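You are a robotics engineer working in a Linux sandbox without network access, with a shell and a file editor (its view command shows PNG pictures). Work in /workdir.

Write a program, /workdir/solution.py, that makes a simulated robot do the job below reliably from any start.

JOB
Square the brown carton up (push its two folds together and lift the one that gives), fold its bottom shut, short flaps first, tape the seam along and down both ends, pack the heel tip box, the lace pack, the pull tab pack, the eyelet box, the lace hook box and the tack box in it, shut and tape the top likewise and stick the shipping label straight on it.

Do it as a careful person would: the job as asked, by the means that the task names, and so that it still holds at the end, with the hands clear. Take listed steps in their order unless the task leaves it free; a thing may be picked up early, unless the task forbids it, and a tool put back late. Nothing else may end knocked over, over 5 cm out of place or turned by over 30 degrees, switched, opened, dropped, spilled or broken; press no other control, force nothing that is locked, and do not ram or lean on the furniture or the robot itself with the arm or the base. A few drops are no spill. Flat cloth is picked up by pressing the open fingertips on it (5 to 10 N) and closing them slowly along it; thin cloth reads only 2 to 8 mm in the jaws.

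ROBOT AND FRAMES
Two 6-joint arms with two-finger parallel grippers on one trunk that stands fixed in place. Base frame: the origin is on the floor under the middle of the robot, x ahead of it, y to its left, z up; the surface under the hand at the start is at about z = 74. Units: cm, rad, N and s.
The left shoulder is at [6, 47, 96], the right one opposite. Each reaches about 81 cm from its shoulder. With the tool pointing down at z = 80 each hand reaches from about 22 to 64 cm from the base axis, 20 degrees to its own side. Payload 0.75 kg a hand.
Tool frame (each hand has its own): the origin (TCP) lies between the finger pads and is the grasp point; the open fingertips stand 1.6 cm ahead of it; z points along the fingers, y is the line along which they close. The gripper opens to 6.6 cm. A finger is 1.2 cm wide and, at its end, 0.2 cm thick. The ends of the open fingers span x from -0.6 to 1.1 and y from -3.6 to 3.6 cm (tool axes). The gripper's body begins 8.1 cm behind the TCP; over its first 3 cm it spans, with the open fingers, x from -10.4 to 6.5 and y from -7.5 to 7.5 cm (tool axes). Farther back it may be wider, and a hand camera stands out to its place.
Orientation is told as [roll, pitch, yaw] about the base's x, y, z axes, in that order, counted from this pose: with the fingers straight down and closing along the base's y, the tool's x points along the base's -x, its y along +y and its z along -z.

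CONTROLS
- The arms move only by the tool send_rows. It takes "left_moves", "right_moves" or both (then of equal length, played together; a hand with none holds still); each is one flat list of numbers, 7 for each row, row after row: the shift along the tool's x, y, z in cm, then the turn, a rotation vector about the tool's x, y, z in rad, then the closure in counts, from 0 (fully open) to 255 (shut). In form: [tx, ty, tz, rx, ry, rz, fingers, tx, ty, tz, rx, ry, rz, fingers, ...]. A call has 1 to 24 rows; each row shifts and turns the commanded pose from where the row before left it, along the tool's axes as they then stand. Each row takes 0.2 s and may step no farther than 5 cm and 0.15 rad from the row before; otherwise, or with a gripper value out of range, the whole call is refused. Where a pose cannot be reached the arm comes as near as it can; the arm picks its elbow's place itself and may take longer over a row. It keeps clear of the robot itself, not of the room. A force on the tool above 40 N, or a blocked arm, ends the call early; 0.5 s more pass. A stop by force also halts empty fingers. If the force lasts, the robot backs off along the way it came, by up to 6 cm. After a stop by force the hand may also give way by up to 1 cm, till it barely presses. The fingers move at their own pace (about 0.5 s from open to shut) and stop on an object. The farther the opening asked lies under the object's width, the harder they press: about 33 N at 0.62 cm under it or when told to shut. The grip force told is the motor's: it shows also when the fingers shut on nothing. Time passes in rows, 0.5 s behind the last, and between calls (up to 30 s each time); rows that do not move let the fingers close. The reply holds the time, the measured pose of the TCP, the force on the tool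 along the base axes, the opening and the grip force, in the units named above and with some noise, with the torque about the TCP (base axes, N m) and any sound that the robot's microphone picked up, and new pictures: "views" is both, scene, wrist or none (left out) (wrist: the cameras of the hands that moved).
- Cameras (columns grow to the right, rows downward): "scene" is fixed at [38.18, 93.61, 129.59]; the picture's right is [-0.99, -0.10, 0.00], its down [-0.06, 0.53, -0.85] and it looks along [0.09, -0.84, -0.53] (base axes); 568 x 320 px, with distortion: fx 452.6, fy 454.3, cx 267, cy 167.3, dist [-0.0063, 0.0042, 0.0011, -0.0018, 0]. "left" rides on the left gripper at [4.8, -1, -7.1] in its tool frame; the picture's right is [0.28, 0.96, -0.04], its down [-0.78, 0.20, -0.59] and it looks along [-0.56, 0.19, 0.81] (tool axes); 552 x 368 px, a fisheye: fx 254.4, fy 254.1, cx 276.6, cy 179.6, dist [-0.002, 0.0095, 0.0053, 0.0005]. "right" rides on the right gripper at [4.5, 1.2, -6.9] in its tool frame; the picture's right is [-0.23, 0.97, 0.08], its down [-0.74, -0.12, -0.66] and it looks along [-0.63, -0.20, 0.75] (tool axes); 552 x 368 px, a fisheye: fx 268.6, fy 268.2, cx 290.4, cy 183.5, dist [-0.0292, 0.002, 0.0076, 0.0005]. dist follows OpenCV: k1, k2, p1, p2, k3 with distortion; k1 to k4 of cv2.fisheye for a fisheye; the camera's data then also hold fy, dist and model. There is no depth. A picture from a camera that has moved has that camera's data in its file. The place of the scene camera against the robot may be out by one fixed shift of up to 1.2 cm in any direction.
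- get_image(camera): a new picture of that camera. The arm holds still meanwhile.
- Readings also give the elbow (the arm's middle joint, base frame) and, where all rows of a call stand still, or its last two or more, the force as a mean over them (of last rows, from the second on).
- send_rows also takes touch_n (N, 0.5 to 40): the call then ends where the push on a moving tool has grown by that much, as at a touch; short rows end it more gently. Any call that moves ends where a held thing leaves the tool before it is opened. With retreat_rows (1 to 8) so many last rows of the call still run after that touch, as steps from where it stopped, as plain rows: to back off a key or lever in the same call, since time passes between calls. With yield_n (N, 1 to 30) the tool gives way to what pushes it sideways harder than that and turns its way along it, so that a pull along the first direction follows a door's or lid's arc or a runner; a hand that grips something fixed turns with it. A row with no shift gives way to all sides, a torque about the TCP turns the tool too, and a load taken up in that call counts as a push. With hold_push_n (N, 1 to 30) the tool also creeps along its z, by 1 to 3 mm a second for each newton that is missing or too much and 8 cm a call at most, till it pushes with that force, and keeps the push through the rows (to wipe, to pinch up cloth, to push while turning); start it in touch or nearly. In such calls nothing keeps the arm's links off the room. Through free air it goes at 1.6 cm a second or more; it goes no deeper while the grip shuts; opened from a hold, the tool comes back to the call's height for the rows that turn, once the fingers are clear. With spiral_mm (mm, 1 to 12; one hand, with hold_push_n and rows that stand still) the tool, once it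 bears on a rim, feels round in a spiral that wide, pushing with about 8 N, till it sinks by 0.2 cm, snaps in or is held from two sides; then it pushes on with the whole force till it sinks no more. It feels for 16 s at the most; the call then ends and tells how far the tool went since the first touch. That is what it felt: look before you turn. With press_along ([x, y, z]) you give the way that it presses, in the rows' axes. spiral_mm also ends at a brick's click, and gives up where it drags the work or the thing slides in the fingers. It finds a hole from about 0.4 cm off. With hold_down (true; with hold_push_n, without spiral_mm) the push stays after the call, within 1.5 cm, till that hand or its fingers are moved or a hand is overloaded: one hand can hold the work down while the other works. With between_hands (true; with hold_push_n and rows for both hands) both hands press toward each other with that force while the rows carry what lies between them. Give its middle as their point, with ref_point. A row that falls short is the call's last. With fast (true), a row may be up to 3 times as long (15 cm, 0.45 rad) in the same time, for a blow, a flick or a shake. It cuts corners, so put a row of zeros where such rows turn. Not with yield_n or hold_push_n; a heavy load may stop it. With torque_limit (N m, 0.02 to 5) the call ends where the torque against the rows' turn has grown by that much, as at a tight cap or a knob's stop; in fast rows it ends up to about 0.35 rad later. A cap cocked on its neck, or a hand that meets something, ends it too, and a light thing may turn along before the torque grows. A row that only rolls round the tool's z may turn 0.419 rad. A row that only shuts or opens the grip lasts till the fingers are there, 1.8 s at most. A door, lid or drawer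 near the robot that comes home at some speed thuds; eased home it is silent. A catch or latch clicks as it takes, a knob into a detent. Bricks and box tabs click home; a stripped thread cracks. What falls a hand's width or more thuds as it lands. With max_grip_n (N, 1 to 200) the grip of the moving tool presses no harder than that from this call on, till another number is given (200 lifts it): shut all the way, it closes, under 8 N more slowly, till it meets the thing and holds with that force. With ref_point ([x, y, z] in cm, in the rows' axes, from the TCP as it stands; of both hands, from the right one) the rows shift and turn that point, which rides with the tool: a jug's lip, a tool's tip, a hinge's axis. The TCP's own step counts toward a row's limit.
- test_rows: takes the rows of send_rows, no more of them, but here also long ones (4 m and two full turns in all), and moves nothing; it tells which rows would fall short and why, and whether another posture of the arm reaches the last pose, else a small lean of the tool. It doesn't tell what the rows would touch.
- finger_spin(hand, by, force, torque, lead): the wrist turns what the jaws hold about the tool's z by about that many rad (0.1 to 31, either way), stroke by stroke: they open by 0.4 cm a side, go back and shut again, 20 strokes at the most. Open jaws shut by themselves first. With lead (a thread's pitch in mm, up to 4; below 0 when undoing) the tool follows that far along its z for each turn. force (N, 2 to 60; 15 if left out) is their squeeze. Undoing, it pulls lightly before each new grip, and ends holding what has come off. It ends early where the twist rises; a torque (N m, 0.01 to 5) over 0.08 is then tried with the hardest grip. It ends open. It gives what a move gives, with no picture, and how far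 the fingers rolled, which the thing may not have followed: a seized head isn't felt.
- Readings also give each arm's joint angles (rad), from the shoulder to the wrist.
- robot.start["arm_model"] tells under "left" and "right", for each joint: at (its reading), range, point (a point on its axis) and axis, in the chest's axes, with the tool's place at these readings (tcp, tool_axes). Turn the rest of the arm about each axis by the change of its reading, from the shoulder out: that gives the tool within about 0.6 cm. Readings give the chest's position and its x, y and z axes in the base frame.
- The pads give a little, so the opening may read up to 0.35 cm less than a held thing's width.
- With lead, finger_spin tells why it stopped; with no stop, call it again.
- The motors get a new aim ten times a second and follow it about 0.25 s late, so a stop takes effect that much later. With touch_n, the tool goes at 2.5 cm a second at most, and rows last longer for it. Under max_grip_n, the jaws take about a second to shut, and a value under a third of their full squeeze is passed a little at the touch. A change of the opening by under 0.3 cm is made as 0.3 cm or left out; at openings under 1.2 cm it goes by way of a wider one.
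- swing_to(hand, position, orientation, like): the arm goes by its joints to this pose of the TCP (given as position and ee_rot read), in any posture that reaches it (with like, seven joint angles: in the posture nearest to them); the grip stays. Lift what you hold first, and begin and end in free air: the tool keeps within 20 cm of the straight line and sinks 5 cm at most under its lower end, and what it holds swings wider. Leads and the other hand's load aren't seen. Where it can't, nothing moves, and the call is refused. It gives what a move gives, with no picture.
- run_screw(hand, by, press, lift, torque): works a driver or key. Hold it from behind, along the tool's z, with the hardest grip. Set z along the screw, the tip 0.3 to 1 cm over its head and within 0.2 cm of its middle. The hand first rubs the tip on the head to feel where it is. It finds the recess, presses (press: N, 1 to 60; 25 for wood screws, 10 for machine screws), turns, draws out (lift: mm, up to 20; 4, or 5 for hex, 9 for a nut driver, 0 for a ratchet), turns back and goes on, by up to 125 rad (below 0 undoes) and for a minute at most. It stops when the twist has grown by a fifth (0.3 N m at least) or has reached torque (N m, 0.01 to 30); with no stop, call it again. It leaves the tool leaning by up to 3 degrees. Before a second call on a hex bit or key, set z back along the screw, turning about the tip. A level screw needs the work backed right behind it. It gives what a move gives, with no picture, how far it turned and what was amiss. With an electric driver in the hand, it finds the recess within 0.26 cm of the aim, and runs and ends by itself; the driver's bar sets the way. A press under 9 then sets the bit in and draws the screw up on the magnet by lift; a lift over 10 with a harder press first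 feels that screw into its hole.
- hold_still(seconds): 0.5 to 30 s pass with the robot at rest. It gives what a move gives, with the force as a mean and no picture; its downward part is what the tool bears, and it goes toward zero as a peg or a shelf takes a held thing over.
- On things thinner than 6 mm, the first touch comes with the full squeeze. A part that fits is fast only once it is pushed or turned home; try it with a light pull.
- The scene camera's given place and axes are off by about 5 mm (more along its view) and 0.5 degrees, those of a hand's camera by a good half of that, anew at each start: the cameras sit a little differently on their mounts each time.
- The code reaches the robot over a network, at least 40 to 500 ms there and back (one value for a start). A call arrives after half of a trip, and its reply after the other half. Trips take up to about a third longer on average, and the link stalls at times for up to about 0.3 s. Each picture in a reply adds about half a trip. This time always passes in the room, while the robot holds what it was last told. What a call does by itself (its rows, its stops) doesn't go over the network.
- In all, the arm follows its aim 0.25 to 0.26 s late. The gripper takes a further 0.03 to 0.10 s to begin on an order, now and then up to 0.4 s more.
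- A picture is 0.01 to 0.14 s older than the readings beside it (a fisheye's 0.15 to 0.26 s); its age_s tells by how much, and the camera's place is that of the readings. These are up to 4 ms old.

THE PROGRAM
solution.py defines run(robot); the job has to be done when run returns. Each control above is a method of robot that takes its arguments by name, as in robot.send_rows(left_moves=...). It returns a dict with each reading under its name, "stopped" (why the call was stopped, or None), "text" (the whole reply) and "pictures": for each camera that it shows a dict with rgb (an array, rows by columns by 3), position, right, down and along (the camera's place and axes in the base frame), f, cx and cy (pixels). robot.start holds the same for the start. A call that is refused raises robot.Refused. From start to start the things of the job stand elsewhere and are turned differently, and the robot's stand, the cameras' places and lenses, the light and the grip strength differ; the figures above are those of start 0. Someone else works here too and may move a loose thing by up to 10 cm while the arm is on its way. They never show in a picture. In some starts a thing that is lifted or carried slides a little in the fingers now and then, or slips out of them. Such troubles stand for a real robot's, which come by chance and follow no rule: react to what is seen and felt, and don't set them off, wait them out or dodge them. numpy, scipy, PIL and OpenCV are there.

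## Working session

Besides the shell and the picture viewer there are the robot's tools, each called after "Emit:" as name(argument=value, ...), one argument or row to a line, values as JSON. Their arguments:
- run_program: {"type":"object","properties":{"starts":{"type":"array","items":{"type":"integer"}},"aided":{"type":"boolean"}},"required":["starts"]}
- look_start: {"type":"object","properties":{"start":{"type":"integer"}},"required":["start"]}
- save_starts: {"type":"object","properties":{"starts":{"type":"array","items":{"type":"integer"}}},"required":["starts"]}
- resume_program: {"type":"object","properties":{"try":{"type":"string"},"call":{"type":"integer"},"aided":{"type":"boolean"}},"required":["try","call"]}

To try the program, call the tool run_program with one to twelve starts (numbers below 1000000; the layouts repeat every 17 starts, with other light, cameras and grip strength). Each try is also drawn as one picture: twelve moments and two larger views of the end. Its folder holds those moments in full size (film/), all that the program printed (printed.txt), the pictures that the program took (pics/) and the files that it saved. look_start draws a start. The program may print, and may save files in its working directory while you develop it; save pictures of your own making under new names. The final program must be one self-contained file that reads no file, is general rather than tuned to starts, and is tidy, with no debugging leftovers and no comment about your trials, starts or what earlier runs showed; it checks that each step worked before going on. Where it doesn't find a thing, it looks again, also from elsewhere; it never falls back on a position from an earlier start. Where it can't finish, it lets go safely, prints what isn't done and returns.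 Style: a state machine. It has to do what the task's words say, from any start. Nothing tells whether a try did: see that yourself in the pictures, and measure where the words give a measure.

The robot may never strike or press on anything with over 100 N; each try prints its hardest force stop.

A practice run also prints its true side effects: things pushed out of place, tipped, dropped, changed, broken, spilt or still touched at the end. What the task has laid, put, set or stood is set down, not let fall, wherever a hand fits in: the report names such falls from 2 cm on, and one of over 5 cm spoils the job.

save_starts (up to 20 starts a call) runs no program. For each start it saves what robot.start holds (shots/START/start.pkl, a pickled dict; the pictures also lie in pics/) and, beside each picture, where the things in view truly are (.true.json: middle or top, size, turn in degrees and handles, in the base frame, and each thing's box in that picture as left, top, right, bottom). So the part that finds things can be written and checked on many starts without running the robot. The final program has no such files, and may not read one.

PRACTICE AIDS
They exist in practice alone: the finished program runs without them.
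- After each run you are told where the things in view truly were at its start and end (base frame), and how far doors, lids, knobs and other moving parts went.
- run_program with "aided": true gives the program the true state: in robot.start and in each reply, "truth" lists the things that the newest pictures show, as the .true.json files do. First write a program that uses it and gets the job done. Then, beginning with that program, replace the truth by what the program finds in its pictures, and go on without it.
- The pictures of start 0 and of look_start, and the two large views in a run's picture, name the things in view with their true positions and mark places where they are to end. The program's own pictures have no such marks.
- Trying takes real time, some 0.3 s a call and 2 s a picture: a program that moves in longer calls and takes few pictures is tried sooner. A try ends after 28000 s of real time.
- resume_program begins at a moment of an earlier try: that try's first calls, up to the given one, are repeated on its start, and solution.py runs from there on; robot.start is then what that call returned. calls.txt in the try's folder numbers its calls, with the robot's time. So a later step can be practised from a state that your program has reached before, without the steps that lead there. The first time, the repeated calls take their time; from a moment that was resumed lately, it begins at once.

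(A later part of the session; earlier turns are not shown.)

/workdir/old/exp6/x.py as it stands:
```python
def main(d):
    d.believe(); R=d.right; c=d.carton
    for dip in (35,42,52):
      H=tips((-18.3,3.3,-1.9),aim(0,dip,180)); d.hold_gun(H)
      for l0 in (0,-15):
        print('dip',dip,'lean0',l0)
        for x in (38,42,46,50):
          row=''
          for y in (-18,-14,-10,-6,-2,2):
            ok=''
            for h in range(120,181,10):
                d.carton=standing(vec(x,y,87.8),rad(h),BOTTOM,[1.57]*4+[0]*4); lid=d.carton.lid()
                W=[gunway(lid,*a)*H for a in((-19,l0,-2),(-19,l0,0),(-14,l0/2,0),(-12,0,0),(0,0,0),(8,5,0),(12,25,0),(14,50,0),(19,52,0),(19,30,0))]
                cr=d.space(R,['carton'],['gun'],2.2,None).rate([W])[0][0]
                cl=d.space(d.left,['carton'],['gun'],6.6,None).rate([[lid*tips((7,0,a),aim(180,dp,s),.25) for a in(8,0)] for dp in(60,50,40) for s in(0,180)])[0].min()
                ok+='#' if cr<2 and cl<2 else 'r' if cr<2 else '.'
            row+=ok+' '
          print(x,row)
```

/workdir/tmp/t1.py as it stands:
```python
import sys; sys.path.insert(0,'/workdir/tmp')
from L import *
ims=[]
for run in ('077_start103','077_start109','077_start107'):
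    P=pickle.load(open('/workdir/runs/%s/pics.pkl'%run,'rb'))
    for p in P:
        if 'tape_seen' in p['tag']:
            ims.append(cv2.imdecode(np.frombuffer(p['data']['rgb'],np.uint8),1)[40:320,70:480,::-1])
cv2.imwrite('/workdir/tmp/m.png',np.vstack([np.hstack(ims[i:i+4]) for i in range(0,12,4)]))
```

```bash
cd /workdir && cat src/b_model.py; sed -n '/^class Linkage/,$p' src/a_base.py; cat mk.sh exp/dev.py exp/t1.py exp/all.py
```

```text
# ---- Shapes of the things and of the hands ----

class Boxes:
    """A thing made of boxes, each given as (pose, half sizes)."""
    CORNERS = np.array([[x, y, z] for x in (-1, 1) for y in (-1, 1) for z in (-1, 1)], float)

    def __init__(self, parts):
        self.parts = list(parts)
        self.p = np.array([a.p for a, _ in self.parts])
        self.R = np.array([a.R for a, _ in self.parts])
        self.half = np.array([h for _, h in self.parts], float)

    def place(self, index, local):
        return self.p[index] + np.einsum("nij,nj->ni", self.R[index], local)

    def corners(self):
        return self.p[:, None] + np.einsum("bij,bcj->bci", self.R, self.CORNERS * self.half[:, None])

    def depths(self, origin, rays):
        """How far each ray goes before it meets each box."""
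        o = np.einsum("bij,bi->bj", self.R, origin - self.p)[:, None]
        d = rays @ self.R
        d[np.abs(d) < 1e-9] = 1e-9
        mid, wide = -o / d, self.half[:, None] / np.abs(d)
        near, far = (mid - wide).max(2), (mid + wide).min(2)
        return np.where((near < far) & (far > 0), near, np.inf)

    def distance(self, points):
        """How far each point is from the nearest box (negative inside)."""
        flat = np.ascontiguousarray(points.reshape(-1, 3).T, np.float32)
        best = np.full(flat.shape[1], 99, np.float32)
        for p, R, half in zip(self.p, self.R, self.half):
            d = np.abs(np.float32(R.T) @ flat - np.float32(R.T @ p)[:, None]) - np.float32(half)[:, None]
            best = np.minimum(best, np.sqrt((np.maximum(d, 0) ** 2).sum(0)) + np.minimum(d.max(0), 0))
        return best.reshape(points.shape[:-1])

    def contour(self, cam, spacing):
        """Points of the visible contour edges: box, place in it, pixel, outward normal, depth of what lies behind."""
        eye = np.einsum("bij,bi->bj", self.R, cam.pose.p - self.p)
        rows = []
        for b, (e, h) in enumerate(zip(eye, self.half)):
            for k, i, j in ((0, 1, 2), (1, 2, 0), (2, 0, 1)):
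                n = int(2 * h[k] / spacing)
                for si, sj in ((-1, -1), (-1, 1), (1, -1), (1, 1)):
                    if n and (si * e[i] > h[i]) != (sj * e[j] > h[j]):
                        row = np.zeros((n, 10))
                        row[:, i], row[:, j] = si * h[i], sj * h[j]
                        row[:, k] = ((np.arange(n) + 0.5) * 2 / n - 1) * h[k]
                        row[:, 3 + k], row[:, 6 + i], row[:, 6 + j], row[:, 9] = 0.02, si * 0.02, sj * 0.02, b
                        rows.append(row)
        rows = np.vstack(rows)
        index, local = rows[:, 9].astype(int), rows[:, :3]
        points = self.place(index, local)
        uv = cam.project(points)
        normal = unit(cam.project(self.place(index, local + rows[:, 3:6])) - uv)[:, ::-1] * (1, -1)
        normal *= np.sign(((cam.project(self.place(index, local + rows[:, 6:9])) - uv) * normal).sum(1))[:, None]
        away = np.linalg.norm(points - cam.pose.p, axis=1)
        seen = self.depths(cam.pose.p, unit(points - cam.pose.p)).min(0) > away - 0.05
        seen &= (uv > 3).all(1) & (uv < (cam.w - 4, cam.h - 4)).all(1) & ((points - cam.pose.p) @ cam.pose.R[:, 2] > 0.3 * away)
        index, local, uv, normal = index[seen], local[seen], uv[seen], normal[seen]
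        behind = self.depths(cam.pose.p, cam.rays(uv + 0.3 * normal)).min(0)
        behind = np.minimum(behind, self.depths(cam.pose.p, cam.rays(uv + 4 * normal)).min(0))
        return index, local, uv, normal, behind - away[seen]


def placed(pose, parts):
    return [(pose * part, half) for part, half in parts]


# The carton: its card, its walls and flaps, and how far each crease is from the middle of its wall.
CARD, LONG, SHORT, FLAP = 0.38, 24.0, 17.0, 8.6
RIM = (5.06, 4.68, 5.06, 4.68)
FRONT, RIGHT, BACK, LEFT = range(4)
BOTTOM, TOP = -1, 1
INSET = (0.38, 0.36)
FLAT, SQUARE = rad(2), rad(90)


def wall_frames(pose, corner=SQUARE):
    """Frames in the middle of the front, right, back and left wall: x along it, y outward, z to the top."""
    a, b = vec(-LONG / 2, SHORT / 2, 0), vec(LONG / 2, SHORT / 2, 0)
    side = SHORT * vec(math.cos(corner), -math.sin(corner), 0)
    ring = [a, b, b + side, a + side, a]
    frames = []
    for p, q in zip(ring, ring[1:]):
        R = axes(UP, x=q - p)
        frames.append(pose * Pose((p + q) / 2 + R[:, 1] * CARD / 2, R))
    return frames


def flap_frame(wall, k, end, fold):
    """Frame on a flap's crease: x along it, y out of its outer face, z to its free edge."""
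    return wall * Pose((0, 0, end * RIM[k]), (np.eye(3) if end == TOP else ry(math.pi)) @ rx(fold))


def carton_boxes(pose, corner=SQUARE, bottom=(0, 0, 0, 0), top=(0, 0, 0, 0)):
    """The four walls, the four bottom flaps and the four top flaps."""
    walls = wall_frames(pose, corner)
    wide = (LONG / 2, SHORT / 2) * 2
    parts = [(walls[k], (wide[k], CARD / 2, RIM[k])) for k in range(4)]
    for end, folds in ((BOTTOM, bottom), (TOP, top)):
        parts += [(flap_frame(walls[k], k, end, folds[k]).ahead(FLAP / 2), (wide[k] - INSET[k % 2], CARD / 2, FLAP / 2))
                  for k in range(4)]
    return Boxes(parts)


def lying(x, y, yaw, table):
    """Pose of the carton when it lies on its front wall; yaw tells the way to its right wall."""
    return Pose((x, y, table + CARD + SHORT / 2), rz(yaw) @ rx(-math.pi / 2))


class Carton:
    """Where the carton is and how its creases stand."""

    def __init__(self, pose, corner, folds=np.zeros(8)):
        self.pose, self.corner, self.folds = pose, corner, np.array(folds, float)

    def flaps(self, end):
        return self.folds[:4] if end == BOTTOM else self.folds[4:]

    def boxes(self):
        return carton_boxes(self.pose, self.corner, self.flaps(BOTTOM), self.flaps(TOP))

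    def middle(self):
        return self.pose(SHORT / 2 * math.cos(self.corner), SHORT / 2 * (1 - math.sin(self.corner)), 0)

    def at(self, x, y, yaw):
        """The same carton with its middle elsewhere; yaw tells the way to its right wall."""
        middle = self.middle()
        return Carton(Pose((x, y, middle[2]), rz(yaw - yaw_of(self.pose))) * self.pose.moved(-middle), self.corner, self.folds)

    def site(self):
        return vec(*self.middle()[:2], yaw_of(self.pose))

    def toward(self, other, s):
        change = other.site() - self.site()
        change[2] = wrap(change[2])
        return Carton(self.pose, self.corner + s * (other.corner - self.corner), self.folds).at(*self.site() + s * change)

    def is_flat(self):
        return self.corner < rad(5)

    def stands(self):
        return abs(self.pose.R[2, 2]) > 0.7

    def upper_folds(self):
        return self.flaps(self.upper_end())

    def upper_parts(self):
        return list(range(4, 8) if self.upper_end() == BOTTOM else range(8, 12))

    def crease(self, k, fold=0.0):
        return flap_frame(wall_frames(self.pose, self.corner)[k], k, self.upper_end(), fold)

    def upper_end(self):
        return TOP if self.pose.R[2, 2] > 0.7 else BOTTOM

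    def lid(self):
        """Frame on the outer face of the upper end when shut: x along the seam toward the robot, y to the right arm."""
        along = self.pose.R[:, 0] * np.sign(self.pose.R[:, 0] @ (-1, 0.4, 0))
        return Pose(self.middle() + UP * (RIM[FRONT] + CARD / 2), axes(UP, x=along))

    def short_toward(self, arm):
        """The short wall on an arm's side."""
        return RIGHT if self.pose.R[1, 0] * arm.link.sign < 0 else LEFT

    def facing(self, x, y):
        """The wall that faces this way in the lid's frame."""
        return int(np.argmax([wall.R[:, 1] @ self.lid().R @ (x, y, 0) for wall in wall_frames(self.pose, self.corner)]))


def standing(table, end):
    """Pose of the carton with one end up: the bottom, over its open top, or the top, over its shut bottom."""
    return Pose(UP * (table + RIM[FRONT] + CARD / 2)) if end == TOP else Pose(UP * (table + RIM[FRONT] + FLAP), rx(math.pi))


# Half sizes of the other things; balls are (x, y, z, radius).
BOARD, LABEL, FEEDER = vec(10.5, 12.3, 0.3), vec(5.8, 3.87, 0.02), vec(5.5, 5.0, 3.75)
LEAFLET = [(Pose(R=ry(rad(30))).ahead(15.5), (0.1, 21.2, 15.5))]
ROLLER, HUB = 1.2, 3.78
ROLL_AXLE, HANDLE = vec(-10.5, 6.05, 0), vec(-23.3, 3.3, 0)
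GUN_RED = [(Pose((-22.95, 3.3, 0)), (6.42, 1.0, 1.45))]
GUN_RED += [(Pose(ROLL_AXLE + UP * 2.55, rz(a)), (HUB, 0.268 * HUB, 0.05)) for a in np.arange(6) * math.pi / 6]
GUN_TAPE = [(Pose(ROLL_AXLE, rz(a)), (5.3, 1.42, 2.45)) for a in np.arange(6) * math.pi / 6]
GUN_TAPE += [(Pose((-3.2, 4.6, 0), rz(-0.8)), (5, 0.1, 2.4)), (Pose(R=rz(-0.8)), (ROLLER, ROLLER, 2.4))]
GUN_PLATE = [(Pose((-13.3, 4.0, -2.8)), (5, 3, 0.1)), (Pose((-6, 2.8, -2.8), rz(-0.45)), (4.5, 1.7, 0.1))]
GUN_BALLS = np.array([(0, 0, w, 1.25) for w in (-1.6, 0, 1.6)] + [(-1.7, 1.7, w, 1.2) for w in (-1.6, 0, 1.6)] + [(-4.6, 2.7, 0, 2.8)]
                     + [(*(ROLL_AXLE + rz(a)[:, 0] * 2.8), 2.9) for a in np.arange(6) * math.pi / 3]
                     + [(*(HANDLE + (u, 0, 0)), 1.8) for u in (-4.8, -2.4, 0, 2.4, 4.8)])


def gun_parts(pose):
    """The tape gun. Its frame sits in the roller: x toward the nose, y to the blade's side, z along the axle."""
    parts = [(Pose(HANDLE), (6.2, 1.1, 1.7)), (Pose((-3.3, 2.6, 0), rz(-0.7)), (5.4, 1.6, 2.7))]
    parts += [(Pose(ROLL_AXLE, rz(a)), (4.9, 2.2, 2.9)) for a in np.arange(4) * math.pi / 4]
    return placed(pose, parts)


def gun_site(pose):
    """Where the gun's roll of tape is, and the gun's yaw, pitch and roll."""
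    return np.r_[pose(ROLL_AXLE)[:2], Rotation.from_matrix(pose.R).as_euler("ZYX")]


def gun_on(table, site):
    """Pose of the gun at a site, with its lowest part on the table."""
    pose = Pose((*site[:2], table), rz(site[2]) @ ry(site[3]) @ rx(site[4])) * Pose(-ROLL_AXLE)
    return pose.moved(UP * (table - Boxes(gun_parts(pose)).corners()[..., 2].min()))


FINGER_BALLS = np.array([(0.0, 0.15, 1.25, 0.35), (0.5, 0.15, 1.25, 0.35), (0.25, 0.45, 0.3, 0.8), (-0.5, 0.75, -1.1, 0.8),
                         (0.8, 0.75, -1.1, 0.8), (-0.8, 1.1, -2.6, 1.05), (1.0, 1.1, -2.6, 1.05), (-1.4, 1.4, -4.5, 1.2),
                         (1.3, 1.4, -4.5, 1.2), (-2.2, 1.7, -6.8, 1.35), (1.2, 1.7, -6.8, 1.35)])
FINGER_ENDS = 14


def hand_balls(side, width):
    """Balls (x, y, z, radius) that fill a gripper, the fingertips first."""
    eye = 1.3 if side == "right" else -1.3
    balls = [(x, s * (y + width / 2), z, r) for x, y, z, r in FINGER_BALLS for s in (-1, 1)]
    balls += [(x, y, -9.4, 1.75) for x in (-1.1, 0.4) for y in np.linspace(-5.9, 5.9, 6)]
    return np.array(balls + [(5.2, eye, -8.4, 1.45), (3.2, eye, -8.8, 0.9), (-8.6, 0, -11.7, 3.1), (-5, 0, -12.3, 1.7),
                             (-1.3, 0, -12.3, 3.1)])
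class Linkage:
    """Joint angles of one arm for tool poses, and the other way round."""
    UPPER, FORE, HAND, CRANK = 30.58, 30.0, 19.97, 0.196
    LOW = vec(-3.054, -1.815, 0.035, -3.054, -1.833, -3.054)
    HIGH = vec(3.054, 1.222, 3.107, 3.054, 2.199, 3.054)

    def __init__(self, side, shoulder):
        self.sign = 1.0 if side == "right" else -1.0
        self.shoulder = np.array(shoulder, float)

    def span(self, q):
        """How far the wrist is from the shoulder."""
        return (self.UPPER + self.FORE) * np.cos((q[..., 2] - self.CRANK) / 2)

    def solve(self, p, R):
        """Both postures (wrist bent one way or the other) for each of the poses."""
        w = p - self.HAND * R[..., 2] - self.shoulder
        d = np.clip(np.linalg.norm(w, axis=-1), 1, self.UPPER + self.FORE - 1e-6)
        az = np.arctan2(w[..., 1], w[..., 0])
        line = np.arctan2(np.hypot(w[..., 0], w[..., 1]), w[..., 2])
        upper = line - np.arccos((self.UPPER ** 2 + d * d - self.FORE ** 2) / (2 * self.UPPER * d))
        fore = line + np.arccos((self.FORE ** 2 + d * d - self.UPPER ** 2) / (2 * self.FORE * d))
        m = np.swapaxes(spins(az, 2) @ spins(fore, 1), -1, -2) @ R
        bend = np.arccos(np.clip(m[..., 2, 2], -1, 1))
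        roll, spin = np.arctan2(m[..., 1, 2], m[..., 0, 2]), np.arctan2(m[..., 2, 1], -m[..., 2, 0])
        s, lift = self.sign, upper - self.CRANK
        return np.array([np.stack([s * az, lift, fore - lift, s * wrap(roll + flip), way * bend, s * wrap(spin + flip)], -1)
                         for way, flip in ((1, 0), (-1, math.pi))])

    def sweep(self, q):
        """Elbow, wrist and tool axes for each of the postures."""
        s = self.sign
        a = spins(s * q[..., 0], 2)
        elbow = self.shoulder + (a @ spins(q[..., 1] + self.CRANK, 1))[..., 2] * self.UPPER
        f = a @ spins(q[..., 1] + q[..., 2], 1)
        return elbow, elbow + f[..., 2] * self.FORE, f @ spins(s * q[..., 3], 2) @ spins(q[..., 4], 1) @ spins(s * q[..., 5], 2)

    def postures(self, pose):
        return self.solve(pose.p, pose.R)

    def frames(self, q):
        elbow, wrist, R = self.sweep(q)
        return elbow, wrist, Pose(wrist + R[:, 2] * self.HAND, R)

    def nearest(self, pose, q):
        """The posture for this pose that follows on from q."""
        return min(q + wrap(self.postures(pose) - q), key=lambda c: np.abs(c - q).sum())

    def slack(self, q):
        """How far the nearest joint is from its stop; the stretched elbow counts as one."""
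        return np.minimum(np.minimum(q - self.LOW, self.HIGH - q).min(-1), (q[..., 2] - self.CRANK - 0.25) / 2)

    def weight(self, q, carried=(0, (0, 0, 0))):
        """Torque of the arm's own weight, and of a mass at a place in the hand, about each joint, N m."""
        s = self.sign
        elbow, wrist, tool = self.frames(q)
        a = rz(s * q[0])
        f = a @ ry(q[1] + q[2])
        axis = np.array([s * UP, a[:, 1], a[:, 1], s * f[:, 2], (f @ rz(s * q[3]))[:, 1], s * tool.R[:, 2]])
        pivot = np.array([self.shoulder, self.shoulder, elbow, wrist, wrist, wrist])
        torque = np.zeros(6)
        for last, mass, p in ((1, 0.8, self.shoulder + (elbow - self.shoulder) * 0.68), (2, 0.5, elbow + (wrist - elbow) * 0.35),
                              (3, 0.41, elbow + (wrist - elbow) * 0.84), (4, 0.115, tool(0, 0, -15.3)), (5, 0.59, tool(-2.4, 0, -9.5)),
                              (5, carried[0], tool(carried[1]))):
            arm = p - pivot[:last + 1]
            torque[:last + 1] += 0.0981 * mass * (axis[:last + 1, 1] * arm[:, 0] - axis[:last + 1, 0] * arm[:, 1])
        return torque


def joints_read(reply, side):
    return np.delete(np.array(reply[side + "_joint angles"], float), 2)
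#!/bin/bash
# mk.sh exp/x.py [run_dir call]...
cd /workdir; cat src/[a-h]_*.py exp/dev.py $1 > solution.py; shift
if [ -n "$1" ]; then python3 - "$@" >> solution.py <<'PY'
import pickle,base64,sys
a=sys.argv[1:]
print('RESUME=',[base64.b64encode(pickle.load(open('runs/%s/states.pkl'%d,'rb'))[int(n)]) for d,n in zip(a[::2],a[1::2])])
PY
fi
python3 -c "import ast;ast.parse(open('solution.py').read())"


np.set_printoptions(suppress=True, precision=2, linewidth=200)
import traceback, time, pickle, builtins, base64, zlib, sys, copy
def print(*a):
    with open('out.txt','a') as f: builtins.print(*a,file=f)
Pose.__repr__=lambda self:"%s z%s x%s" % (np.round(self.p, 2), np.round(self.R[:, 2], 3), np.round(self.R[:, 0], 3))
def enc(o):
    if isinstance(o,dict): return {k:enc(v) for k,v in o.items()}
    if type(o) in (list,tuple): return type(o)(enc(v) for v in o)
    if type(o).__name__ in globals() and hasattr(o,'__dict__'): return {'@':type(o).__name__,'d':enc(o.__dict__)}
    return o
def dec(o):
    if isinstance(o,dict):
        if '@' in o:
            x=object.__new__(globals()[o['@']]); x.__dict__.update(dec(o['d'])); return x
        return {k:dec(v) for k,v in o.items()}
    if type(o) in (list,tuple): return type(o)(dec(v) for v in o)
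    return o
class Spy:
    def __init__(s,robot): s._r=robot; s.n=0; s.Refused=robot.Refused; s.start=dict(robot.start); s.hook=None; s.before=None
    def __getattr__(s,name):
        def call(**k):
            if s.before: s.before()
            s.n+=1
            r=getattr(s._r,name)(**k)
            if s.hook: s.hook(name,r)
            return r
        return call
def jac(link,q):
    P=link.frames(q)[2]; J=np.zeros((6,6))
    for i in range(6):
        d=np.zeros(6); d[i]=1e-4; Q=link.frames(q+d)[2]; J[:3,i]=(Q.p-P.p)/1e-4/100; J[3:,i]=turn_of(Q.R@P.R.T)/1e-4
    return J
def real(a): return a.force+np.linalg.solve(jac(a.link,a.q).T,vec(.25,2.2,1.9,.05,.15,0)*a.drift)[:3]
class Stop(BaseException): pass
class Dev(Job):
    until=None
    def __init__(s, robot):
        spy=Spy(robot); s.T={}; s._fresh={}; s._states={}; s._pics=[]; s._calls=[]; s.v={}; s.off=np.zeros(3); s.state=None; s._t=time.time()
        res=globals().get('RESUME')
        if res:
            st=dec(min((pickle.loads(zlib.decompress(base64.b64decode(r))) for r in res),key=lambda q:abs(q['reply']['t']-spy.start.get('t',0))+sum(norm(np.subtract(q['reply'][k],spy.start.get(k,0))) for k in ('left_position','right_position')))); spy.start={**st['reply'],**spy.start}
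            spy.start.setdefault('arm_model',{k:{'point':[0,[6,y,0]]} for k,y in zip(SIDES,(47,-47))})
        Job.__init__(s,spy); spy.hook=s.hook
        if res:
            spy.n=st.pop('n'); st.pop('reply'); arms=st.pop('arms'); eyes=st.pop('eyes'); s.__dict__.update(st)
            for k in SIDES: s.arms[k].__dict__.update(arms[k].__dict__)
            for k,e in s.eyes.items(): e.mount,e.cast=eyes[k].mount,eyes[k].cast
            s.survey=getattr(s,s.state)
        else: s.hook('start',spy.start)
    def enter(s,state):
        s.state=state.__name__; s.snap(); print('== %s #%d t%.0f real%.0f cpu%.0f'%(s.state,s.robot.n,s.reply.get('t',0),time.time()-s._t,time.process_time()))
        if s.until and s.until(): raise Stop()
        return state()
    def report(s,state,e):
        print('!! #%d'%s.robot.n,state.__name__,str(e)[:80],[(f.name,f.lineno) for f in traceback.extract_tb(e.__traceback__)][2:]); s.show('at')
    def begin(s,plan,*g,**k):
        print('   #%d begin %s cost %.1f choice %s'%(s.robot.n,traceback.extract_stack()[-2].name,plan.cost,getattr(plan.choice,'cost',str(plan.choice)[:20])),[a.side[0] for a in plan.ways]); return Job.begin(s,plan,*g,**k)
    def shift(s,plan,there):
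        print('   shift to',there.site()*(1,1,57.3)); return Job.shift(s,plan,there)
    def see_carton(s,*o,**k):
        e=s.carton
        try: return Job.see_carton(s,*o,**k)
        finally:
            c=s.carton; t=s.true_carton()
            far=lambda a,b,k: np.abs(np.r_[(a.middle()-b.middle())/.6,wrap(yaw_of(a.pose)-yaw_of(b.pose),math.pi)/.03,(a.corner-b.corner)/.04,(a.upper_folds()-b.upper_folds())/.15]).max()>k
            if far(e,c,3): print('       meant',describe(e))
            print('       seen ',describe(c))
            if t and far(t,c,1): print('       TRUE ',describe(t))
    def take_stock(s):
        if 'brown carton' in s.T and not s.off.any(): s.off=s.carton.boxes().p[0]-s.T['brown carton']['centre']; print('   off',s.off)
        return Job.take_stock(s)
    def see_grasp(s):
        Job.see_grasp(s); g=s._fresh.get('red tape gun')
        if g: G=(s.right.pose*s.grasp.inv()).inv(); print('       TRUE gun',G(g['centre']+s.off)-(-14.13,5.05,0),G(g['handles'][0]+s.off)-(-23.5,3.3,0))
    def see_gun(s):
        Job.see_gun(s); g=s._fresh.get('red tape gun')
        if s.gun_has_fallen: print('   gun',(gun_site(s.gun)*(1,1,57.3,57.3,57.3)).round(),*(('TRUE',g['yaw'],g.get('tilt'),(s.gun(-14.13,5.05,0)-g['centre']-s.off).round(1),(s.gun(-23.5,3.3,0)-g['handles'][0]-s.off).round(1)) if g else ()))
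    def snap(s):
        st={k:v for k,v in s.__dict__.items() if k[0]!='_' and k not in('robot','left','right','reply','views','survey','until','carried')}
        st.update(n=s.robot.n,reply={k:v for k,v in s.reply.items() if k not in('pictures','truth')})
        s._states[s.robot.n]=zlib.compress(pickle.dumps(enc(st)))
    def hook(s,name,r):
        if r.get('truth') and r.get('pictures'):
            for t in r['truth']: s.T[t['name']]=t; s._fresh[t['name']]=t
        for c,p in (r.get('pictures') or {}).items():
            p=dict(p); p['rgb']=cv2.imencode('.png',np.asarray(p['rgb'],np.uint8))[1].tobytes()
            s._pics.append(dict(n=s.robot.n,cam=c,data=p,truth=r.get('truth'),arms=enc(s.arms),eye=(s.eyes[c].mount,s.eyes[c].cast),carton=copy.deepcopy(enc(s.carton)),table=s.table,things=enc(s.things),taped=set(s.taped),off=s.off,grasp=enc(s.grasp),halves=dict(s.halves),tag=[f.name for f in traceback.extract_stack()[-11:-2]]))
        if name!='get_image':
            if name!='start': s._fresh={}
            s._calls.append((s.robot.n,name,r.get('stopped'),r.get('t'),[f.name for f in traceback.extract_stack()[-8:-4]],{k:(a.link.frames(joints_read(r,k)+a.offsets)[2](0,0,TIP),a.goal(0,0,TIP),r[k+'_contact_force'],r[k+'_width']) for k,a in s.arms.items() if k+'_contact_force' in r}))
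            for l in r.get('text','').split('\n'):
                if l and not l.startswith(('t:','left_','right_','chest','truth','pictures','taken')) and 'joints allow' not in l and 'stops so far' not in l: print('   TXT',s.robot.n,l.split(' (the readings')[0].split('; the commanded')[0][:140])
    def show(s,tag,sides=SIDES):
        for k in sides:
            a=s.arms[k]; m=a.pose; g=a.goal
            print(f"   #{s.robot.n} {tag} {k[0]} tip{m(0,0,TIP).round(1)} e{m.p-g.p} F{a.force.round()} w{a.width}")
    def pic(s,*cams):
        for c in cams: s.robot.get_image(camera=c)
    def true_carton(s):
        return true_carton(s._fresh,s.T,s.off,s.carton)
    def note(s,tag,cams=('scene',),sides=SIDES):
        s.show(tag,sides); s.pic(*cams); c=s.true_carton()
        if c: print('    TRUE',describe(c))
    def why(s,arm,way,**room):
        sp=s.space(arm,**room); q=arm.link.solve(np.array([a.p for a in way]),np.array([a.R for a in way])); q=np.unwrap(q,axis=1)
        print(arm.side,'cost',sp.rate([way])[0],'stretch',arm.link.span(q[0]).round())
        for k in (0,1): print('   slack',arm.link.slack(q[k]-arm.offsets),'bend',q[k,:,4].round(1))
        print('   free',sp.clearance(q[0]).round(1))
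    def save(s):
        s.snap()
        pickle.dump(s._pics,open('pics.pkl','wb')); pickle.dump(s._calls,open('calls.pkl','wb')); pickle.dump(s._states,open('states.pkl','wb'))
WALLS=('front','right','back','left')
PARTS=['brown carton']+['brown carton %s wall'%w for w in WALLS[1:]]+['brown carton %s %s flap'%(w,e) for e in('bottom','top') for w in WALLS]
def describe(c):
    return "(%.1f %.1f %.1f) yaw %.1f up %.2f corner %.1f"%(*c.middle(),math.degrees(yaw_of(c.pose)),c.pose.R[2,2],math.degrees(c.corner))+f" {np.degrees(c.upper_folds()).round().astype(int)}"
def true_carton(F,T,shift,prior=None):
    corner=prior.corner if prior else rad(2)
    for k in (1,2,3):
        if PARTS[k] in F: corner=rad(F[PARTS[k]]['now'] if k!=2 else 180-F[PARTS[k]]['now'])
    c=Carton(Pose(),corner,[rad(T[n]['now']) if n in T else 0 for n in PARTS[4:]]); B=c.boxes(); a=[];b=[]
    for k,n in enumerate(PARTS):
        if n in F:
            a.append(B.p[k]); b.append(F[n]['centre']+shift)
            if k>=4: a.append(flap_frame(wall_frames(c.pose,corner)[k%4],k%4,BOTTOM if k<8 else TOP,0).p); b.append(F[n]['pivot']+shift)
    if len(a)<3: return None
    a=np.array(a); b=np.array(b)
    if np.linalg.svd(a-a.mean(0))[1][1]<2: return None
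    R=Rotation.align_vectors(b-b.mean(0),a-a.mean(0))[0].as_matrix(); c.pose=Pose(b.mean(0)-R@a.mean(0),R)
    return c
def run(robot):
    d=Dev(robot)
    try: main(d)
    except Stop: pass
    except Exception:
        e=sys.exc_info(); print('FAIL',repr(e[1])[:200],[(f.name,f.lineno) for f in traceback.extract_tb(e[2])][1:])
    print('END #%d t%.0f real%.0f'%(d.robot.n,d.reply.get('t',0),time.time()-d._t)); d.save()
def gunchk(s,tag,cams=('scene',)):
    s.pic(*cams); c=s.true_carton(); lid=s.carton.lid(); L=lid.inv(); R=s.right
    G=L*R.pose*s.grasp.inv(); Gg=L*R.goal*s.grasp.inv(); g=s._fresh.get('red tape gun')
    t='#%d %s roller goal%s e%s F%s w%.2f'%(s.robot.n,tag,Gg.p.round(1),(G.p-Gg.p).round(1),(L.R@R.force).round(),R.width)
    if g: t+=' gun%s%s'%((L(g['centre']+s.off)-G(-14.13,5.05,0)).round(1),(L(g['handles'][0]+s.off)-G(-23.5,3.3,0)).round(1))
    if c: t+=' box%s r%s %s'%(L(c.middle()+c.pose.R[:,2]*c.upper_end()*5.25).round(1),np.degrees(L.R@turn_of(c.pose.R@s.carton.pose.R.T)).round(1),np.degrees(c.folds).round().astype(int))
    print(re.sub(' +',' ',t+' L e%s'%(L.R@(s.left.pose.p-s.left.goal.p)).round(1)))
def main(d):
    n=[0]
    def until():
        n[0]+=1; return n[0]>1
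    d.until=until
    d.run()
def main(d): d.run()
```

```bash
cd /workdir && ls runs/106_start328 runs/106_start328/film; ls runs/106_start328/pics | tail -12; tail -32 runs/106_start328/calls.txt | cut -c1-260; echo; grep -n -i -E "stop|force" runs/106_start32[0-4]/calls.txt | cut -c1-260
```

```text
runs/106_start328:
calls.txt
film
film.png
pics
printed.txt
solution.py

runs/106_start328/film:
00_0s.png
01_72s.png
02_212s.png
03_321s.png
04_470s.png
05_615s.png
06_755s.png
07_872s.png
08_964s.png
09_1028s.png
10_1101s.png
11_1199s.png
504_scene.json
504_scene.png
506_right.json
506_right.png
508_right.json
508_right.png
518_left.json
518_left.png
520_left.json
520_left.png
524_scene.json
524_scene.png
476 1140.9 s send_rows
477 1142.2 s send_rows
478 1145.0 s send_rows
479 1148.9 s send_rows
480 1151.9 s send_rows
481 1152.1 s get_image
482 1156.2 s send_rows
483 1156.3 s get_image
484 1161.2 s send_rows
485 1165.2 s send_rows
486 1170.1 s send_rows
487 1170.2 s get_image
488 1172.9 s send_rows
489 1173.8 s send_rows
490 1174.6 s send_rows
491 1175.4 s send_rows
492 1176.3 s send_rows
493 1177.1 s send_rows
494 1178.2 s send_rows
495 1179.6 s send_rows
496 1180.7 s send_rows
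497 1181.5 s send_rows
498 1183.4 s send_rows
499 1185.2 s send_rows
500 1188.1 s send_rows
501 1189.8 s send_rows
502 1191.2 s send_rows
503 1192.2 s send_rows
504 1193.9 s send_rows
505 1197.2 s send_rows
506 1198.1 s swing_to
507 1198.9 s swing_to
```

```bash
cd /workdir && ./mk.sh exp/all.py && echo ok
```

```text
ok
```

Emit:
run_program(
  starts=[320,328,322,323,324,329],
  aided=true,
)

```text
start 320: the program ran to its end; ended at 1360 s after 591 calls; force stops 0; side effects: none; picture: runs/107_start320/film.png
truly, at the start (base frame, cm): brown carton middle [49.0, 7.5, 75.2], turned -95.0 degrees; heel tip box middle [72.4, 39.5, 77.3], turned 10.0 degrees; brown carton inside top [44.6, 7.9, 83.8], turned -95.0 degrees; lace pack middle [62.4, 37.3, 76.9], turned 5.0 degrees; pull tab pack middle [71.8, 31.0, 76.7], turned 82.0 degrees; eyelet box middle [73.1, 47.6, 77.1], turned 158.0 degrees; lace hook box middle [64.3, 47.5, 77.1], turned 70.0 degrees; tack box middle [64.3, 30.8, 77.0], turned -91.0 degrees; shipping label middle [74.9, -35.8, 82.5], turned -98.0 degrees; brown carton back bottom flap middle [38.1, -8.6, 76.1], turned to 0.0 degrees (shut 90.0, open 0.0); brown carton right bottom flap middle [38.2, -12.1, 75.5], turned to -0.0 degrees (shut 90.0, open 0.0); brown carton front bottom flap middle [39.7, 8.4, 75.2], turned to 0.0 degrees (shut 90.0, open 0.0); brown carton left bottom flap middle [40.4, 11.8, 75.8], turned to 0.0 degrees (shut 90.0, open 0.0); brown carton back wall middle [47.5, -9.4, 76.1], turned to 178.0 degrees (shut 90.0, open 0.0); brown carton left wall middle [49.3, 11.0, 75.8], turned to 2.0 degrees (shut 90.0, open 0.0); brown carton back top flap middle [56.8, -10.3, 76.1], turned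 to 0.0 degrees (shut 90.0, open 0.0)
truly, at the end (base frame, cm): brown carton middle [52.9, 0.7, 80.2], turned -34.0 degrees; shipping label middle [46.2, -9.9, 85.5], turned -124.0 degrees; red tape gun middle [49.9, -30.2, 77.9], turned -19.0 degrees; brown carton back wall middle [43.8, -14.1, 80.2], turned to 92.1 degrees (shut 90.0, open 0.0); brown carton back top flap middle [46.2, -10.5, 85.3], turned to 90.2 degrees (shut 90.0, open 0.0); brown carton right top flap middle [54.8, -11.2, 84.9], turned to 90.0 degrees (shut 90.0, open 0.0); spares board middle [68.0, 39.7, 75.3], turned -178.0 degrees; brown carton back bottom flap middle [46.2, -10.5, 75.2], turned to 90.0 degrees (shut 90.0, open 0.0); brown carton left top flap middle [41.9, -2.2, 84.9], turned to 90.0 degrees (shut 90.0, open 0.0)
truly, parts that move: brown carton back bottom flap turns from 90 (shut) to 0 (open) degrees: 0 at the start, 0 to 90.3 on the way, 90 at the end; brown carton right bottom flap turns from 90 (shut) to 0 (open) degrees: -0 at the start, -2.3 to 140.8 on the way, 89.7 at the end; brown carton front bottom flap turns from 90 (shut) to 0 (open) degrees: 0 at the start, 0 to 90.3 on the way, 90 at the end; brown carton left bottom flap turns from 90 (shut) to 0 (open) degrees: 0 at the start, -1.5 to 144.2 on the way, 89.7 at the end; brown carton back wall turns from 90 (shut) to 0 (open) degrees: 178 at the start, 47.5 to 178 on the way, 92.1 at the end; brown carton left wall turns from 90 (shut) to 0 (open) degrees: 2 at the start, 2 to 132.5 on the way, 87.9 at the end; brown carton back top flap turns from 90 (shut) to 0 (open) degrees: 0 at the start, 0 to 90.3 on the way, 90.2 at the end; brown carton right wall turns from 90 (shut) to 0 (open) degrees: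 2 at the start, 2 to 89.8 on the way, 87.9 at the end

start 328: the program ran to its end; ended at 1211 s after 521 calls; force stops 0; side effects: order carton front top is still touched; order gun is still touched; picture: runs/107_start328/film.png
truly, at the start (base frame, cm): brown carton middle [42.7, 4.2, 74.4], turned -98.0 degrees; heel tip box middle [54.4, 40.7, 76.5], turned 25.0 degrees; brown carton inside top [38.3, 4.8, 83.1], turned -98.0 degrees; lace pack middle [43.9, 37.4, 76.0], turned -160.0 degrees; pull tab pack middle [56.5, 32.9, 75.9], turned 22.0 degrees; eyelet box middle [52.6, 47.8, 76.2], turned 138.0 degrees; lace hook box middle [44.2, 29.9, 76.2], turned -51.0 degrees; tack box middle [41.1, 43.4, 76.2], turned -111.0 degrees; shipping label middle [76.8, -35.9, 81.7], turned -56.0 degrees; brown carton back bottom flap middle [31.0, -11.3, 75.4], turned to 0.0 degrees (shut 90.0, open 0.0); brown carton front bottom flap middle [33.4, 5.5, 74.4], turned to 0.0 degrees (shut 90.0, open 0.0); brown carton left bottom flap middle [34.3, 8.9, 75.1], turned to 0.0 degrees (shut 90.0, open 0.0); brown carton back wall middle [40.3, -12.6, 75.4], turned to 178.0 degrees (shut 90.0, open 0.0); brown carton left wall middle [43.2, 7.7, 75.1], turned to 2.0 degrees (shut 90.0, open 0.0); brown carton back top flap middle [49.6, -14.0, 75.4], turned to 0.0 degrees (shut 90.0, open 0.0); brown carton front top flap middle [52.0, 2.8, 74.4], turned to 0.0 degrees (shut 90.0, open 0.0)
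truly, at the end (base frame, cm): brown carton middle [44.0, -1.7, 79.5], turned -32.0 degrees; brown carton inside top [39.3, -9.0, 75.0], turned -32.0 degrees; pull tab pack middle [34.9, -1.8, 76.0], turned 147.0 degrees; lace hook box middle [41.4, -5.6, 76.0], turned 144.0 degrees; shipping label middle [76.8, -35.9, 81.7], turned -56.0 degrees; brown carton left top flap middle [33.0, -4.9, 84.2], turned to 89.8 degrees (shut 90.0, open 0.0); red tape gun middle [48.3, -15.6, 98.7], turned -41.0 degrees; brown carton left wall middle [29.3, -2.7, 79.5], turned to 88.0 degrees (shut 90.0, open 0.0); brown carton front top flap middle [41.7, -5.3, 84.5], turned to 90.0 degrees (shut 90.0, open 0.0); brown carton back top flap middle [37.5, -13.0, 84.5], turned to 90.0 degrees (shut 90.0, open 0.0); brown carton right top flap middle [46.2, -13.5, 84.2], turned to 89.8 degrees (shut 90.0, open 0.0); carton leaflet middle [80.3, 5.4, 87.5], turned -93.0 degrees
truly, parts that move: brown carton back bottom flap turns from 90 (shut) to 0 (open) degrees: 0 at the start, 0 to 90.3 on the way, 90 at the end; brown carton front bottom flap turns from 90 (shut) to 0 (open) degrees: 0 at the start, -0.3 to 90.3 on the way, 90 at the end; brown carton left bottom flap turns from 90 (shut) to 0 (open) degrees: 0 at the start, -0.7 to 143.2 on the way, 89.7 at the end; brown carton back wall turns from 90 (shut) to 0 (open) degrees: 178 at the start, 48.8 to 178 on the way, 92 at the end; brown carton left wall turns from 90 (shut) to 0 (open) degrees: 2 at the start, 2 to 131.2 on the way, 88 at the end; brown carton back top flap turns from 90 (shut) to 0 (open) degrees: 0 at the start, 0 to 90.5 on the way, 90 at the end; brown carton front top flap turns from 90 (shut)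 to 0 (open) degrees: 0 at the start, -0.3 to 90.3 on the way, 90 at the end; brown carton right wall turns from 90 (shut) to 0 (open) degrees: 2 at the start, 2 to 90.4 on the way, 88 at the end

start 322: the program ran to its end; ended at 1176 s after 530 calls; force stops 0; side effects: none; picture: runs/107_start322/film.png
truly, at the start (base frame, cm): brown carton middle [37.3, -1.6, 73.6], turned -81.0 degrees; heel tip box middle [35.4, 32.1, 75.7], turned 63.0 degrees; brown carton inside top [32.9, -2.3, 82.3], turned -81.0 degrees; lace pack middle [45.6, 39.3, 75.2], turned -150.0 degrees; pull tab pack middle [30.6, 39.6, 75.1], turned -78.0 degrees; eyelet box middle [41.4, 44.7, 75.5], turned 156.0 degrees; lace hook box middle [41.0, 25.3, 75.5], turned 17.0 degrees; tack box middle [49.3, 32.0, 75.4], turned 76.0 degrees; shipping label middle [73.3, -35.5, 80.9], turned -85.0 degrees; spares board middle [40.3, 35.7, 73.7], turned 28.0 degrees; brown carton left bottom flap middle [27.9, 0.5, 74.3], turned to 0.0 degrees (shut 90.0, open 0.0); brown carton front bottom flap middle [28.0, -3.0, 73.6], turned to 0.0 degrees (shut 90.0, open 0.0); brown carton left wall middle [36.7, 1.9, 74.3], turned to 2.0 degrees (shut 90.0, open 0.0); brown carton back bottom flap middle [30.6, -19.8, 74.6], turned to 0.0 degrees (shut 90.0, open 0.0); brown carton back wall middle [39.9, -18.4, 74.6], turned to 178.0 degrees (shut 90.0, open 0.0); brown carton left top flap middle [45.6, 3.3, 74.3], turned to 0.0 degrees (shut 90.0, open 0.0)
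truly, at the end (base frame, cm): brown carton middle [42.5, -2.7, 78.7], turned -21.0 degrees; shipping label middle [37.9, -14.3, 83.9], turned -112.0 degrees; spares board middle [40.3, 35.7, 73.7], turned 28.0 degrees; red tape gun middle [50.1, -39.2, 76.3], turned -5.0 degrees; brown carton back top flap middle [38.0, -15.0, 83.7], turned to 90.2 degrees (shut 90.0, open 0.0); brown carton back wall middle [36.4, -19.0, 78.7], turned to 90.8 degrees (shut 90.0, open 0.0); brown carton right top flap middle [46.8, -13.7, 83.3], turned to 90.0 degrees (shut 90.0, open 0.0); brown carton right wall middle [50.8, -15.3, 78.7], turned to 89.2 degrees (shut 90.0, open 0.0); brown carton left top flap middle [32.1, -8.0, 83.3], turned to 90.0 degrees (shut 90.0, open 0.0); brown carton front top flap middle [40.9, -6.7, 83.7], turned to 90.3 degrees (shut 90.0, open 0.0); brown carton left wall middle [28.1, -6.5, 78.7], turned to 89.2 degrees (shut 90.0, open 0.0)
truly, parts that move: brown carton left bottom flap turns from 90 (shut) to 0 (open) degrees: 0 at the start, -1.6 to 142.9 on the way, 89.8 at the end; brown carton front bottom flap turns from 90 (shut) to 0 (open) degrees: 0 at the start, -0.4 to 90.3 on the way, 90 at the end; brown carton left wall turns from 90 (shut) to 0 (open) degrees: 2 at the start, 2 to 97.8 on the way, 89.2 at the end; brown carton back bottom flap turns from 90 (shut) to 0 (open) degrees: 0 at the start, 0 to 90.3 on the way, 90 at the end; brown carton back wall turns from 90 (shut) to 0 (open) degrees: 178 at the start, 46.3 to 178 on the way, 90.8 at the end; brown carton left top flap turns from 90 (shut) to 0 (open) degrees: 0 at the start, 0 to 120.7 on the way, 90 at the end; brown carton right bottom flap turns from 90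 (shut) to 0 (open) degrees: -0 at the start, -1.7 to 143.6 on the way, 89.7 at the end; brown carton right wall turns from 90 (shut) to 0 (open) degrees: 2 at the start, 2 to 133.7 on the way, 89.2 at the end

start 323: the program ran to its end; ended at 1535 s after 569 calls; force stops 0; side effects: none; picture: runs/107_start323/film.png
truly, at the start (base frame, cm): brown carton middle [41.6, 9.6, 74.2], turned -88.0 degrees; heel tip box middle [66.9, 41.7, 76.5], turned 143.0 degrees; brown carton inside top [37.1, 9.4, 82.9], turned -88.0 degrees; lace pack middle [59.5, 33.4, 75.9], turned 64.0 degrees; pull tab pack middle [72.6, 34.2, 75.8], turned 44.0 degrees; eyelet box middle [52.0, 36.4, 76.2], turned 74.0 degrees; lace hook box middle [63.9, 26.4, 76.2], turned 145.0 degrees; tack box middle [59.4, 44.3, 76.1], turned 78.0 degrees; shipping label middle [61.9, -42.9, 81.6], turned -89.0 degrees; brown carton back bottom flap middle [32.7, -7.7, 75.2], turned to 0.0 degrees (shut 90.0, open 0.0); brown carton front bottom flap middle [32.2, 9.3, 74.2], turned to 0.0 degrees (shut 90.0, open 0.0); brown carton left bottom flap middle [32.5, 12.8, 74.9], turned to 0.0 degrees (shut 90.0, open 0.0); brown carton back wall middle [42.1, -7.4, 75.2], turned to 178.0 degrees (shut 90.0, open 0.0); brown carton left wall middle [41.5, 13.1, 74.9], turned to 2.0 degrees (shut 90.0, open 0.0); brown carton back top flap middle [51.5, -7.1, 75.2], turned to 0.0 degrees (shut 90.0, open 0.0); brown carton front top flap middle [51.0, 9.9, 74.2], turned to 0.0 degrees (shut 90.0, open 0.0)
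truly, at the end (base frame, cm): brown carton middle [42.3, -2.2, 79.3], turned -18.0 degrees; shipping label middle [38.8, -13.7, 84.6], turned -108.0 degrees; red tape gun middle [39.2, -33.8, 76.9], turned -8.0 degrees; brown carton back top flap middle [38.3, -14.7, 84.3], turned to 90.2 degrees (shut 90.0, open 0.0); brown carton back wall middle [37.0, -18.8, 79.3], turned to 90.3 degrees (shut 90.0, open 0.0); brown carton right top flap middle [47.1, -13.0, 84.0], turned to 90.0 degrees (shut 90.0, open 0.0); label feeder middle [64.5, -42.8, 77.8], turned -89.0 degrees; brown carton left top flap middle [32.2, -8.1, 84.0], turned to 90.0 degrees (shut 90.0, open 0.0); brown carton right wall middle [51.2, -14.3, 79.3], turned to 89.7 degrees (shut 90.0, open 0.0); spares board middle [62.6, 35.7, 74.3], turned -132.0 degrees; brown carton front top flap middle [41.0, -6.3, 84.3], turned to 90.2 degrees (shut 90.0, open 0.0); brown carton left wall middle [28.1, -6.7, 79.3], turned to 89.7 degrees (shut 90.0, open 0.0)
truly, parts that move: brown carton back bottom flap turns from 90 (shut) to 0 (open) degrees: 0 at the start, 0 to 90.3 on the way, 90 at the end; brown carton front bottom flap turns from 90 (shut) to 0 (open) degrees: 0 at the start, -1.2 to 90.3 on the way, 90 at the end; brown carton left bottom flap turns from 90 (shut) to 0 (open) degrees: 0 at the start, -1 to 140 on the way, 89.7 at the end; brown carton back wall turns from 90 (shut) to 0 (open) degrees: 178 at the start, 46.9 to 178 on the way, 90.3 at the end; brown carton left wall turns from 90 (shut) to 0 (open) degrees: 2 at the start, 2 to 96.7 on the way, 89.7 at the end; brown carton back top flap turns from 90 (shut) to 0 (open) degrees: 0 at the start, 0 to 90.3 on the way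, 90.2 at the end; brown carton front top flap turns from 90 (shut) to 0 (open) degrees: 0 at the start, -0.2 to 90.3 on the way, 90.2 at the end; brown carton left top flap turns from 90 (shut) to 0 (open) degrees: 0 at the start, 0 to 117.1 on the way, 90 at the end

start 324: the program ran to its end; ended at 1441 s after 538 calls; force stops 0; side effects: none; picture: runs/107_start324/film.png
truly, at the start (base frame, cm): brown carton middle [43.6, 16.3, 74.9], turned -77.0 degrees; heel tip box middle [27.8, 41.4, 77.2], turned 5.0 degrees; brown carton inside top [39.3, 15.4, 83.6], turned -77.0 degrees; lace pack middle [24.3, 47.4, 76.5], turned 6.0 degrees; pull tab pack middle [37.9, 46.7, 76.4], turned 49.0 degrees; eyelet box middle [41.0, 39.3, 76.9], turned 146.0 degrees; lace hook box middle [33.0, 53.5, 76.9], turned -70.0 degrees; tack box middle [32.1, 34.1, 76.8], turned 155.0 degrees; shipping label middle [73.0, -24.3, 82.3], turned -78.0 degrees; brown carton back bottom flap middle [38.2, -2.3, 75.9], turned to 0.0 degrees (shut 90.0, open 0.0); brown carton right bottom flap middle [39.3, -5.6, 75.2], turned to -0.0 degrees (shut 90.0, open 0.0); brown carton front bottom flap middle [34.5, 14.3, 74.9], turned to 0.0 degrees (shut 90.0, open 0.0); spares board middle [32.5, 44.2, 75.0], turned 30.0 degrees; brown carton left bottom flap middle [34.1, 17.8, 75.6], turned to 0.0 degrees (shut 90.0, open 0.0); brown carton back wall middle [47.3, -0.2, 75.9], turned to 178.0 degrees (shut 90.0, open 0.0); brown carton left wall middle [42.8, 19.8, 75.6], turned to 2.0 degrees (shut 90.0, open 0.0)
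truly, at the end (base frame, cm): brown carton middle [50.4, 49.2, 80.7], turned -50.0 degrees; shipping label middle [73.0, -24.3, 82.3], turned -78.0 degrees; brown carton back top flap middle [40.7, 40.4, 85.7], turned to 89.6 degrees (shut 90.0, open 0.0); brown carton left top flap middle [39.0, 49.5, 85.3], turned to 89.7 degrees (shut 90.0, open 0.0); brown carton front top flap middle [47.1, 46.4, 85.8], turned to 89.0 degrees (shut 90.0, open 0.0); brown carton back wall middle [37.4, 37.7, 80.6], turned to 91.9 degrees (shut 90.0, open 0.0); brown carton left wall middle [36.1, 52.8, 80.7], turned to 88.1 degrees (shut 90.0, open 0.0); spares board middle [33.2, 44.6, 75.0], turned 31.0 degrees; brown carton right wall middle [51.7, 34.0, 80.6], turned to 88.1 degrees (shut 90.0, open 0.0); red tape gun middle [47.0, -20.6, 77.7], turned 45.0 degrees
truly, parts that move: brown carton back bottom flap turns from 90 (shut) to 0 (open) degrees: 0 at the start, 0 to 90.3 on the way, 89.4 at the end; brown carton right bottom flap turns from 90 (shut) to 0 (open) degrees: -0 at the start, -0 to 143.4 on the way, 89.7 at the end; brown carton front bottom flap turns from 90 (shut) to 0 (open) degrees: 0 at the start, 0 to 90.3 on the way, 90 at the end; brown carton left bottom flap turns from 90 (shut) to 0 (open) degrees: 0 at the start, -0.7 to 143.5 on the way, 89.7 at the end; brown carton back wall turns from 90 (shut) to 0 (open) degrees: 178 at the start, 48.2 to 178 on the way, 91.9 at the end; brown carton left wall turns from 90 (shut) to 0 (open) degrees: 2 at the start, 2 to 96 on the way, 88.1 at the end; brown carton left top flap turns from 90 (shut) to 0 (open) degrees: 0 at the start, 0 to 122.7 on the way, 89.7 at the end; brown carton front top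 flap turns from 90 (shut) to 0 (open) degrees: 0 at the start, -0.4 to 90.3 on the way, 89 at the end

start 329: the program ran to its end; ended at 1427 s after 564 calls; force stops 0; side effects: none; picture: runs/107_start329/film.png
truly, at the start (base frame, cm): brown carton middle [34.5, 18.2, 73.8], turned -72.0 degrees; heel tip box middle [35.0, 46.7, 75.9], turned -81.0 degrees; brown carton inside top [30.3, 16.8, 82.5], turned -72.0 degrees; lace pack middle [43.7, 48.0, 75.6], turned -6.0 degrees; pull tab pack middle [33.4, 55.6, 75.4], turned -150.0 degrees; eyelet box middle [45.6, 57.7, 75.6], turned 49.0 degrees; lace hook box middle [45.3, 40.2, 75.6], turned 60.0 degrees; tack box middle [35.0, 39.5, 75.6], turned -3.0 degrees; shipping label middle [64.0, -24.4, 81.2], turned -61.0 degrees; brown carton back bottom flap middle [30.7, -0.8, 74.8], turned to 0.0 degrees (shut 90.0, open 0.0); brown carton back wall middle [39.7, 2.0, 74.8], turned to 178.0 degrees (shut 90.0, open 0.0); spares board middle [39.6, 48.1, 74.0], turned -1.0 degrees; brown carton left top flap middle [42.0, 24.3, 74.5], turned to 0.0 degrees (shut 90.0, open 0.0); brown carton left wall middle [33.4, 21.5, 74.5], turned to 2.0 degrees (shut 90.0, open 0.0); brown carton front bottom flap middle [25.6, 15.3, 73.8], turned to 0.0 degrees (shut 90.0, open 0.0); brown carton front top flap middle [43.4, 21.0, 73.8], turned to 0.0 degrees (shut 90.0, open 0.0)
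truly, at the end (base frame, cm): brown carton middle [47.7, 7.0, 78.9], turned -28.0 degrees; shipping label middle [41.9, -3.7, 84.1], turned -118.0 degrees; spares board middle [39.6, 48.1, 74.0], turned -1.0 degrees; red tape gun middle [39.1, -29.7, 76.6], turned 77.0 degrees; brown carton back wall middle [39.7, -8.4, 78.9], turned to 90.8 degrees (shut 90.0, open 0.0); brown carton back top flap middle [41.7, -4.6, 83.9], turned to 90.2 degrees (shut 90.0, open 0.0); label feeder middle [66.3, -23.1, 77.4], turned -61.0 degrees; brown carton left top flap middle [36.8, 3.0, 83.6], turned to 90.0 degrees (shut 90.0, open 0.0); brown carton right top flap middle [50.6, -4.4, 83.6], turned to 90.0 degrees (shut 90.0, open 0.0)
truly, parts that move: brown carton back bottom flap turns from 90 (shut) to 0 (open) degrees: 0 at the start, 0 to 90.3 on the way, 90 at the end; brown carton back wall turns from 90 (shut) to 0 (open) degrees: 178 at the start, 47.4 to 178 on the way, 90.8 at the end; brown carton left top flap turns from 90 (shut) to 0 (open) degrees: 0 at the start, 0 to 122.6 on the way, 90 at the end; brown carton left wall turns from 90 (shut) to 0 (open) degrees: 2 at the start, 2 to 132.6 on the way, 89.2 at the end; brown carton front bottom flap turns from 90 (shut) to 0 (open) degrees: 0 at the start, -0.4 to 90.3 on the way, 90 at the end; brown carton front top flap turns from 90 (shut) to 0 (open) degrees: 0 at the start, 0 to 90.3 on the way, 90.2 at the end; brown carton left bottom flap turns from 90 (shut) to 0 (open) degrees: 0 at the start, -0.4 to 144 on the way, 89.7 at the end; brown carton right bottom flap turns from 90 (shut) to 0 (open) degrees: -0 at the start, -0.4 to 140.4 on the way, 89.7 at the end
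```

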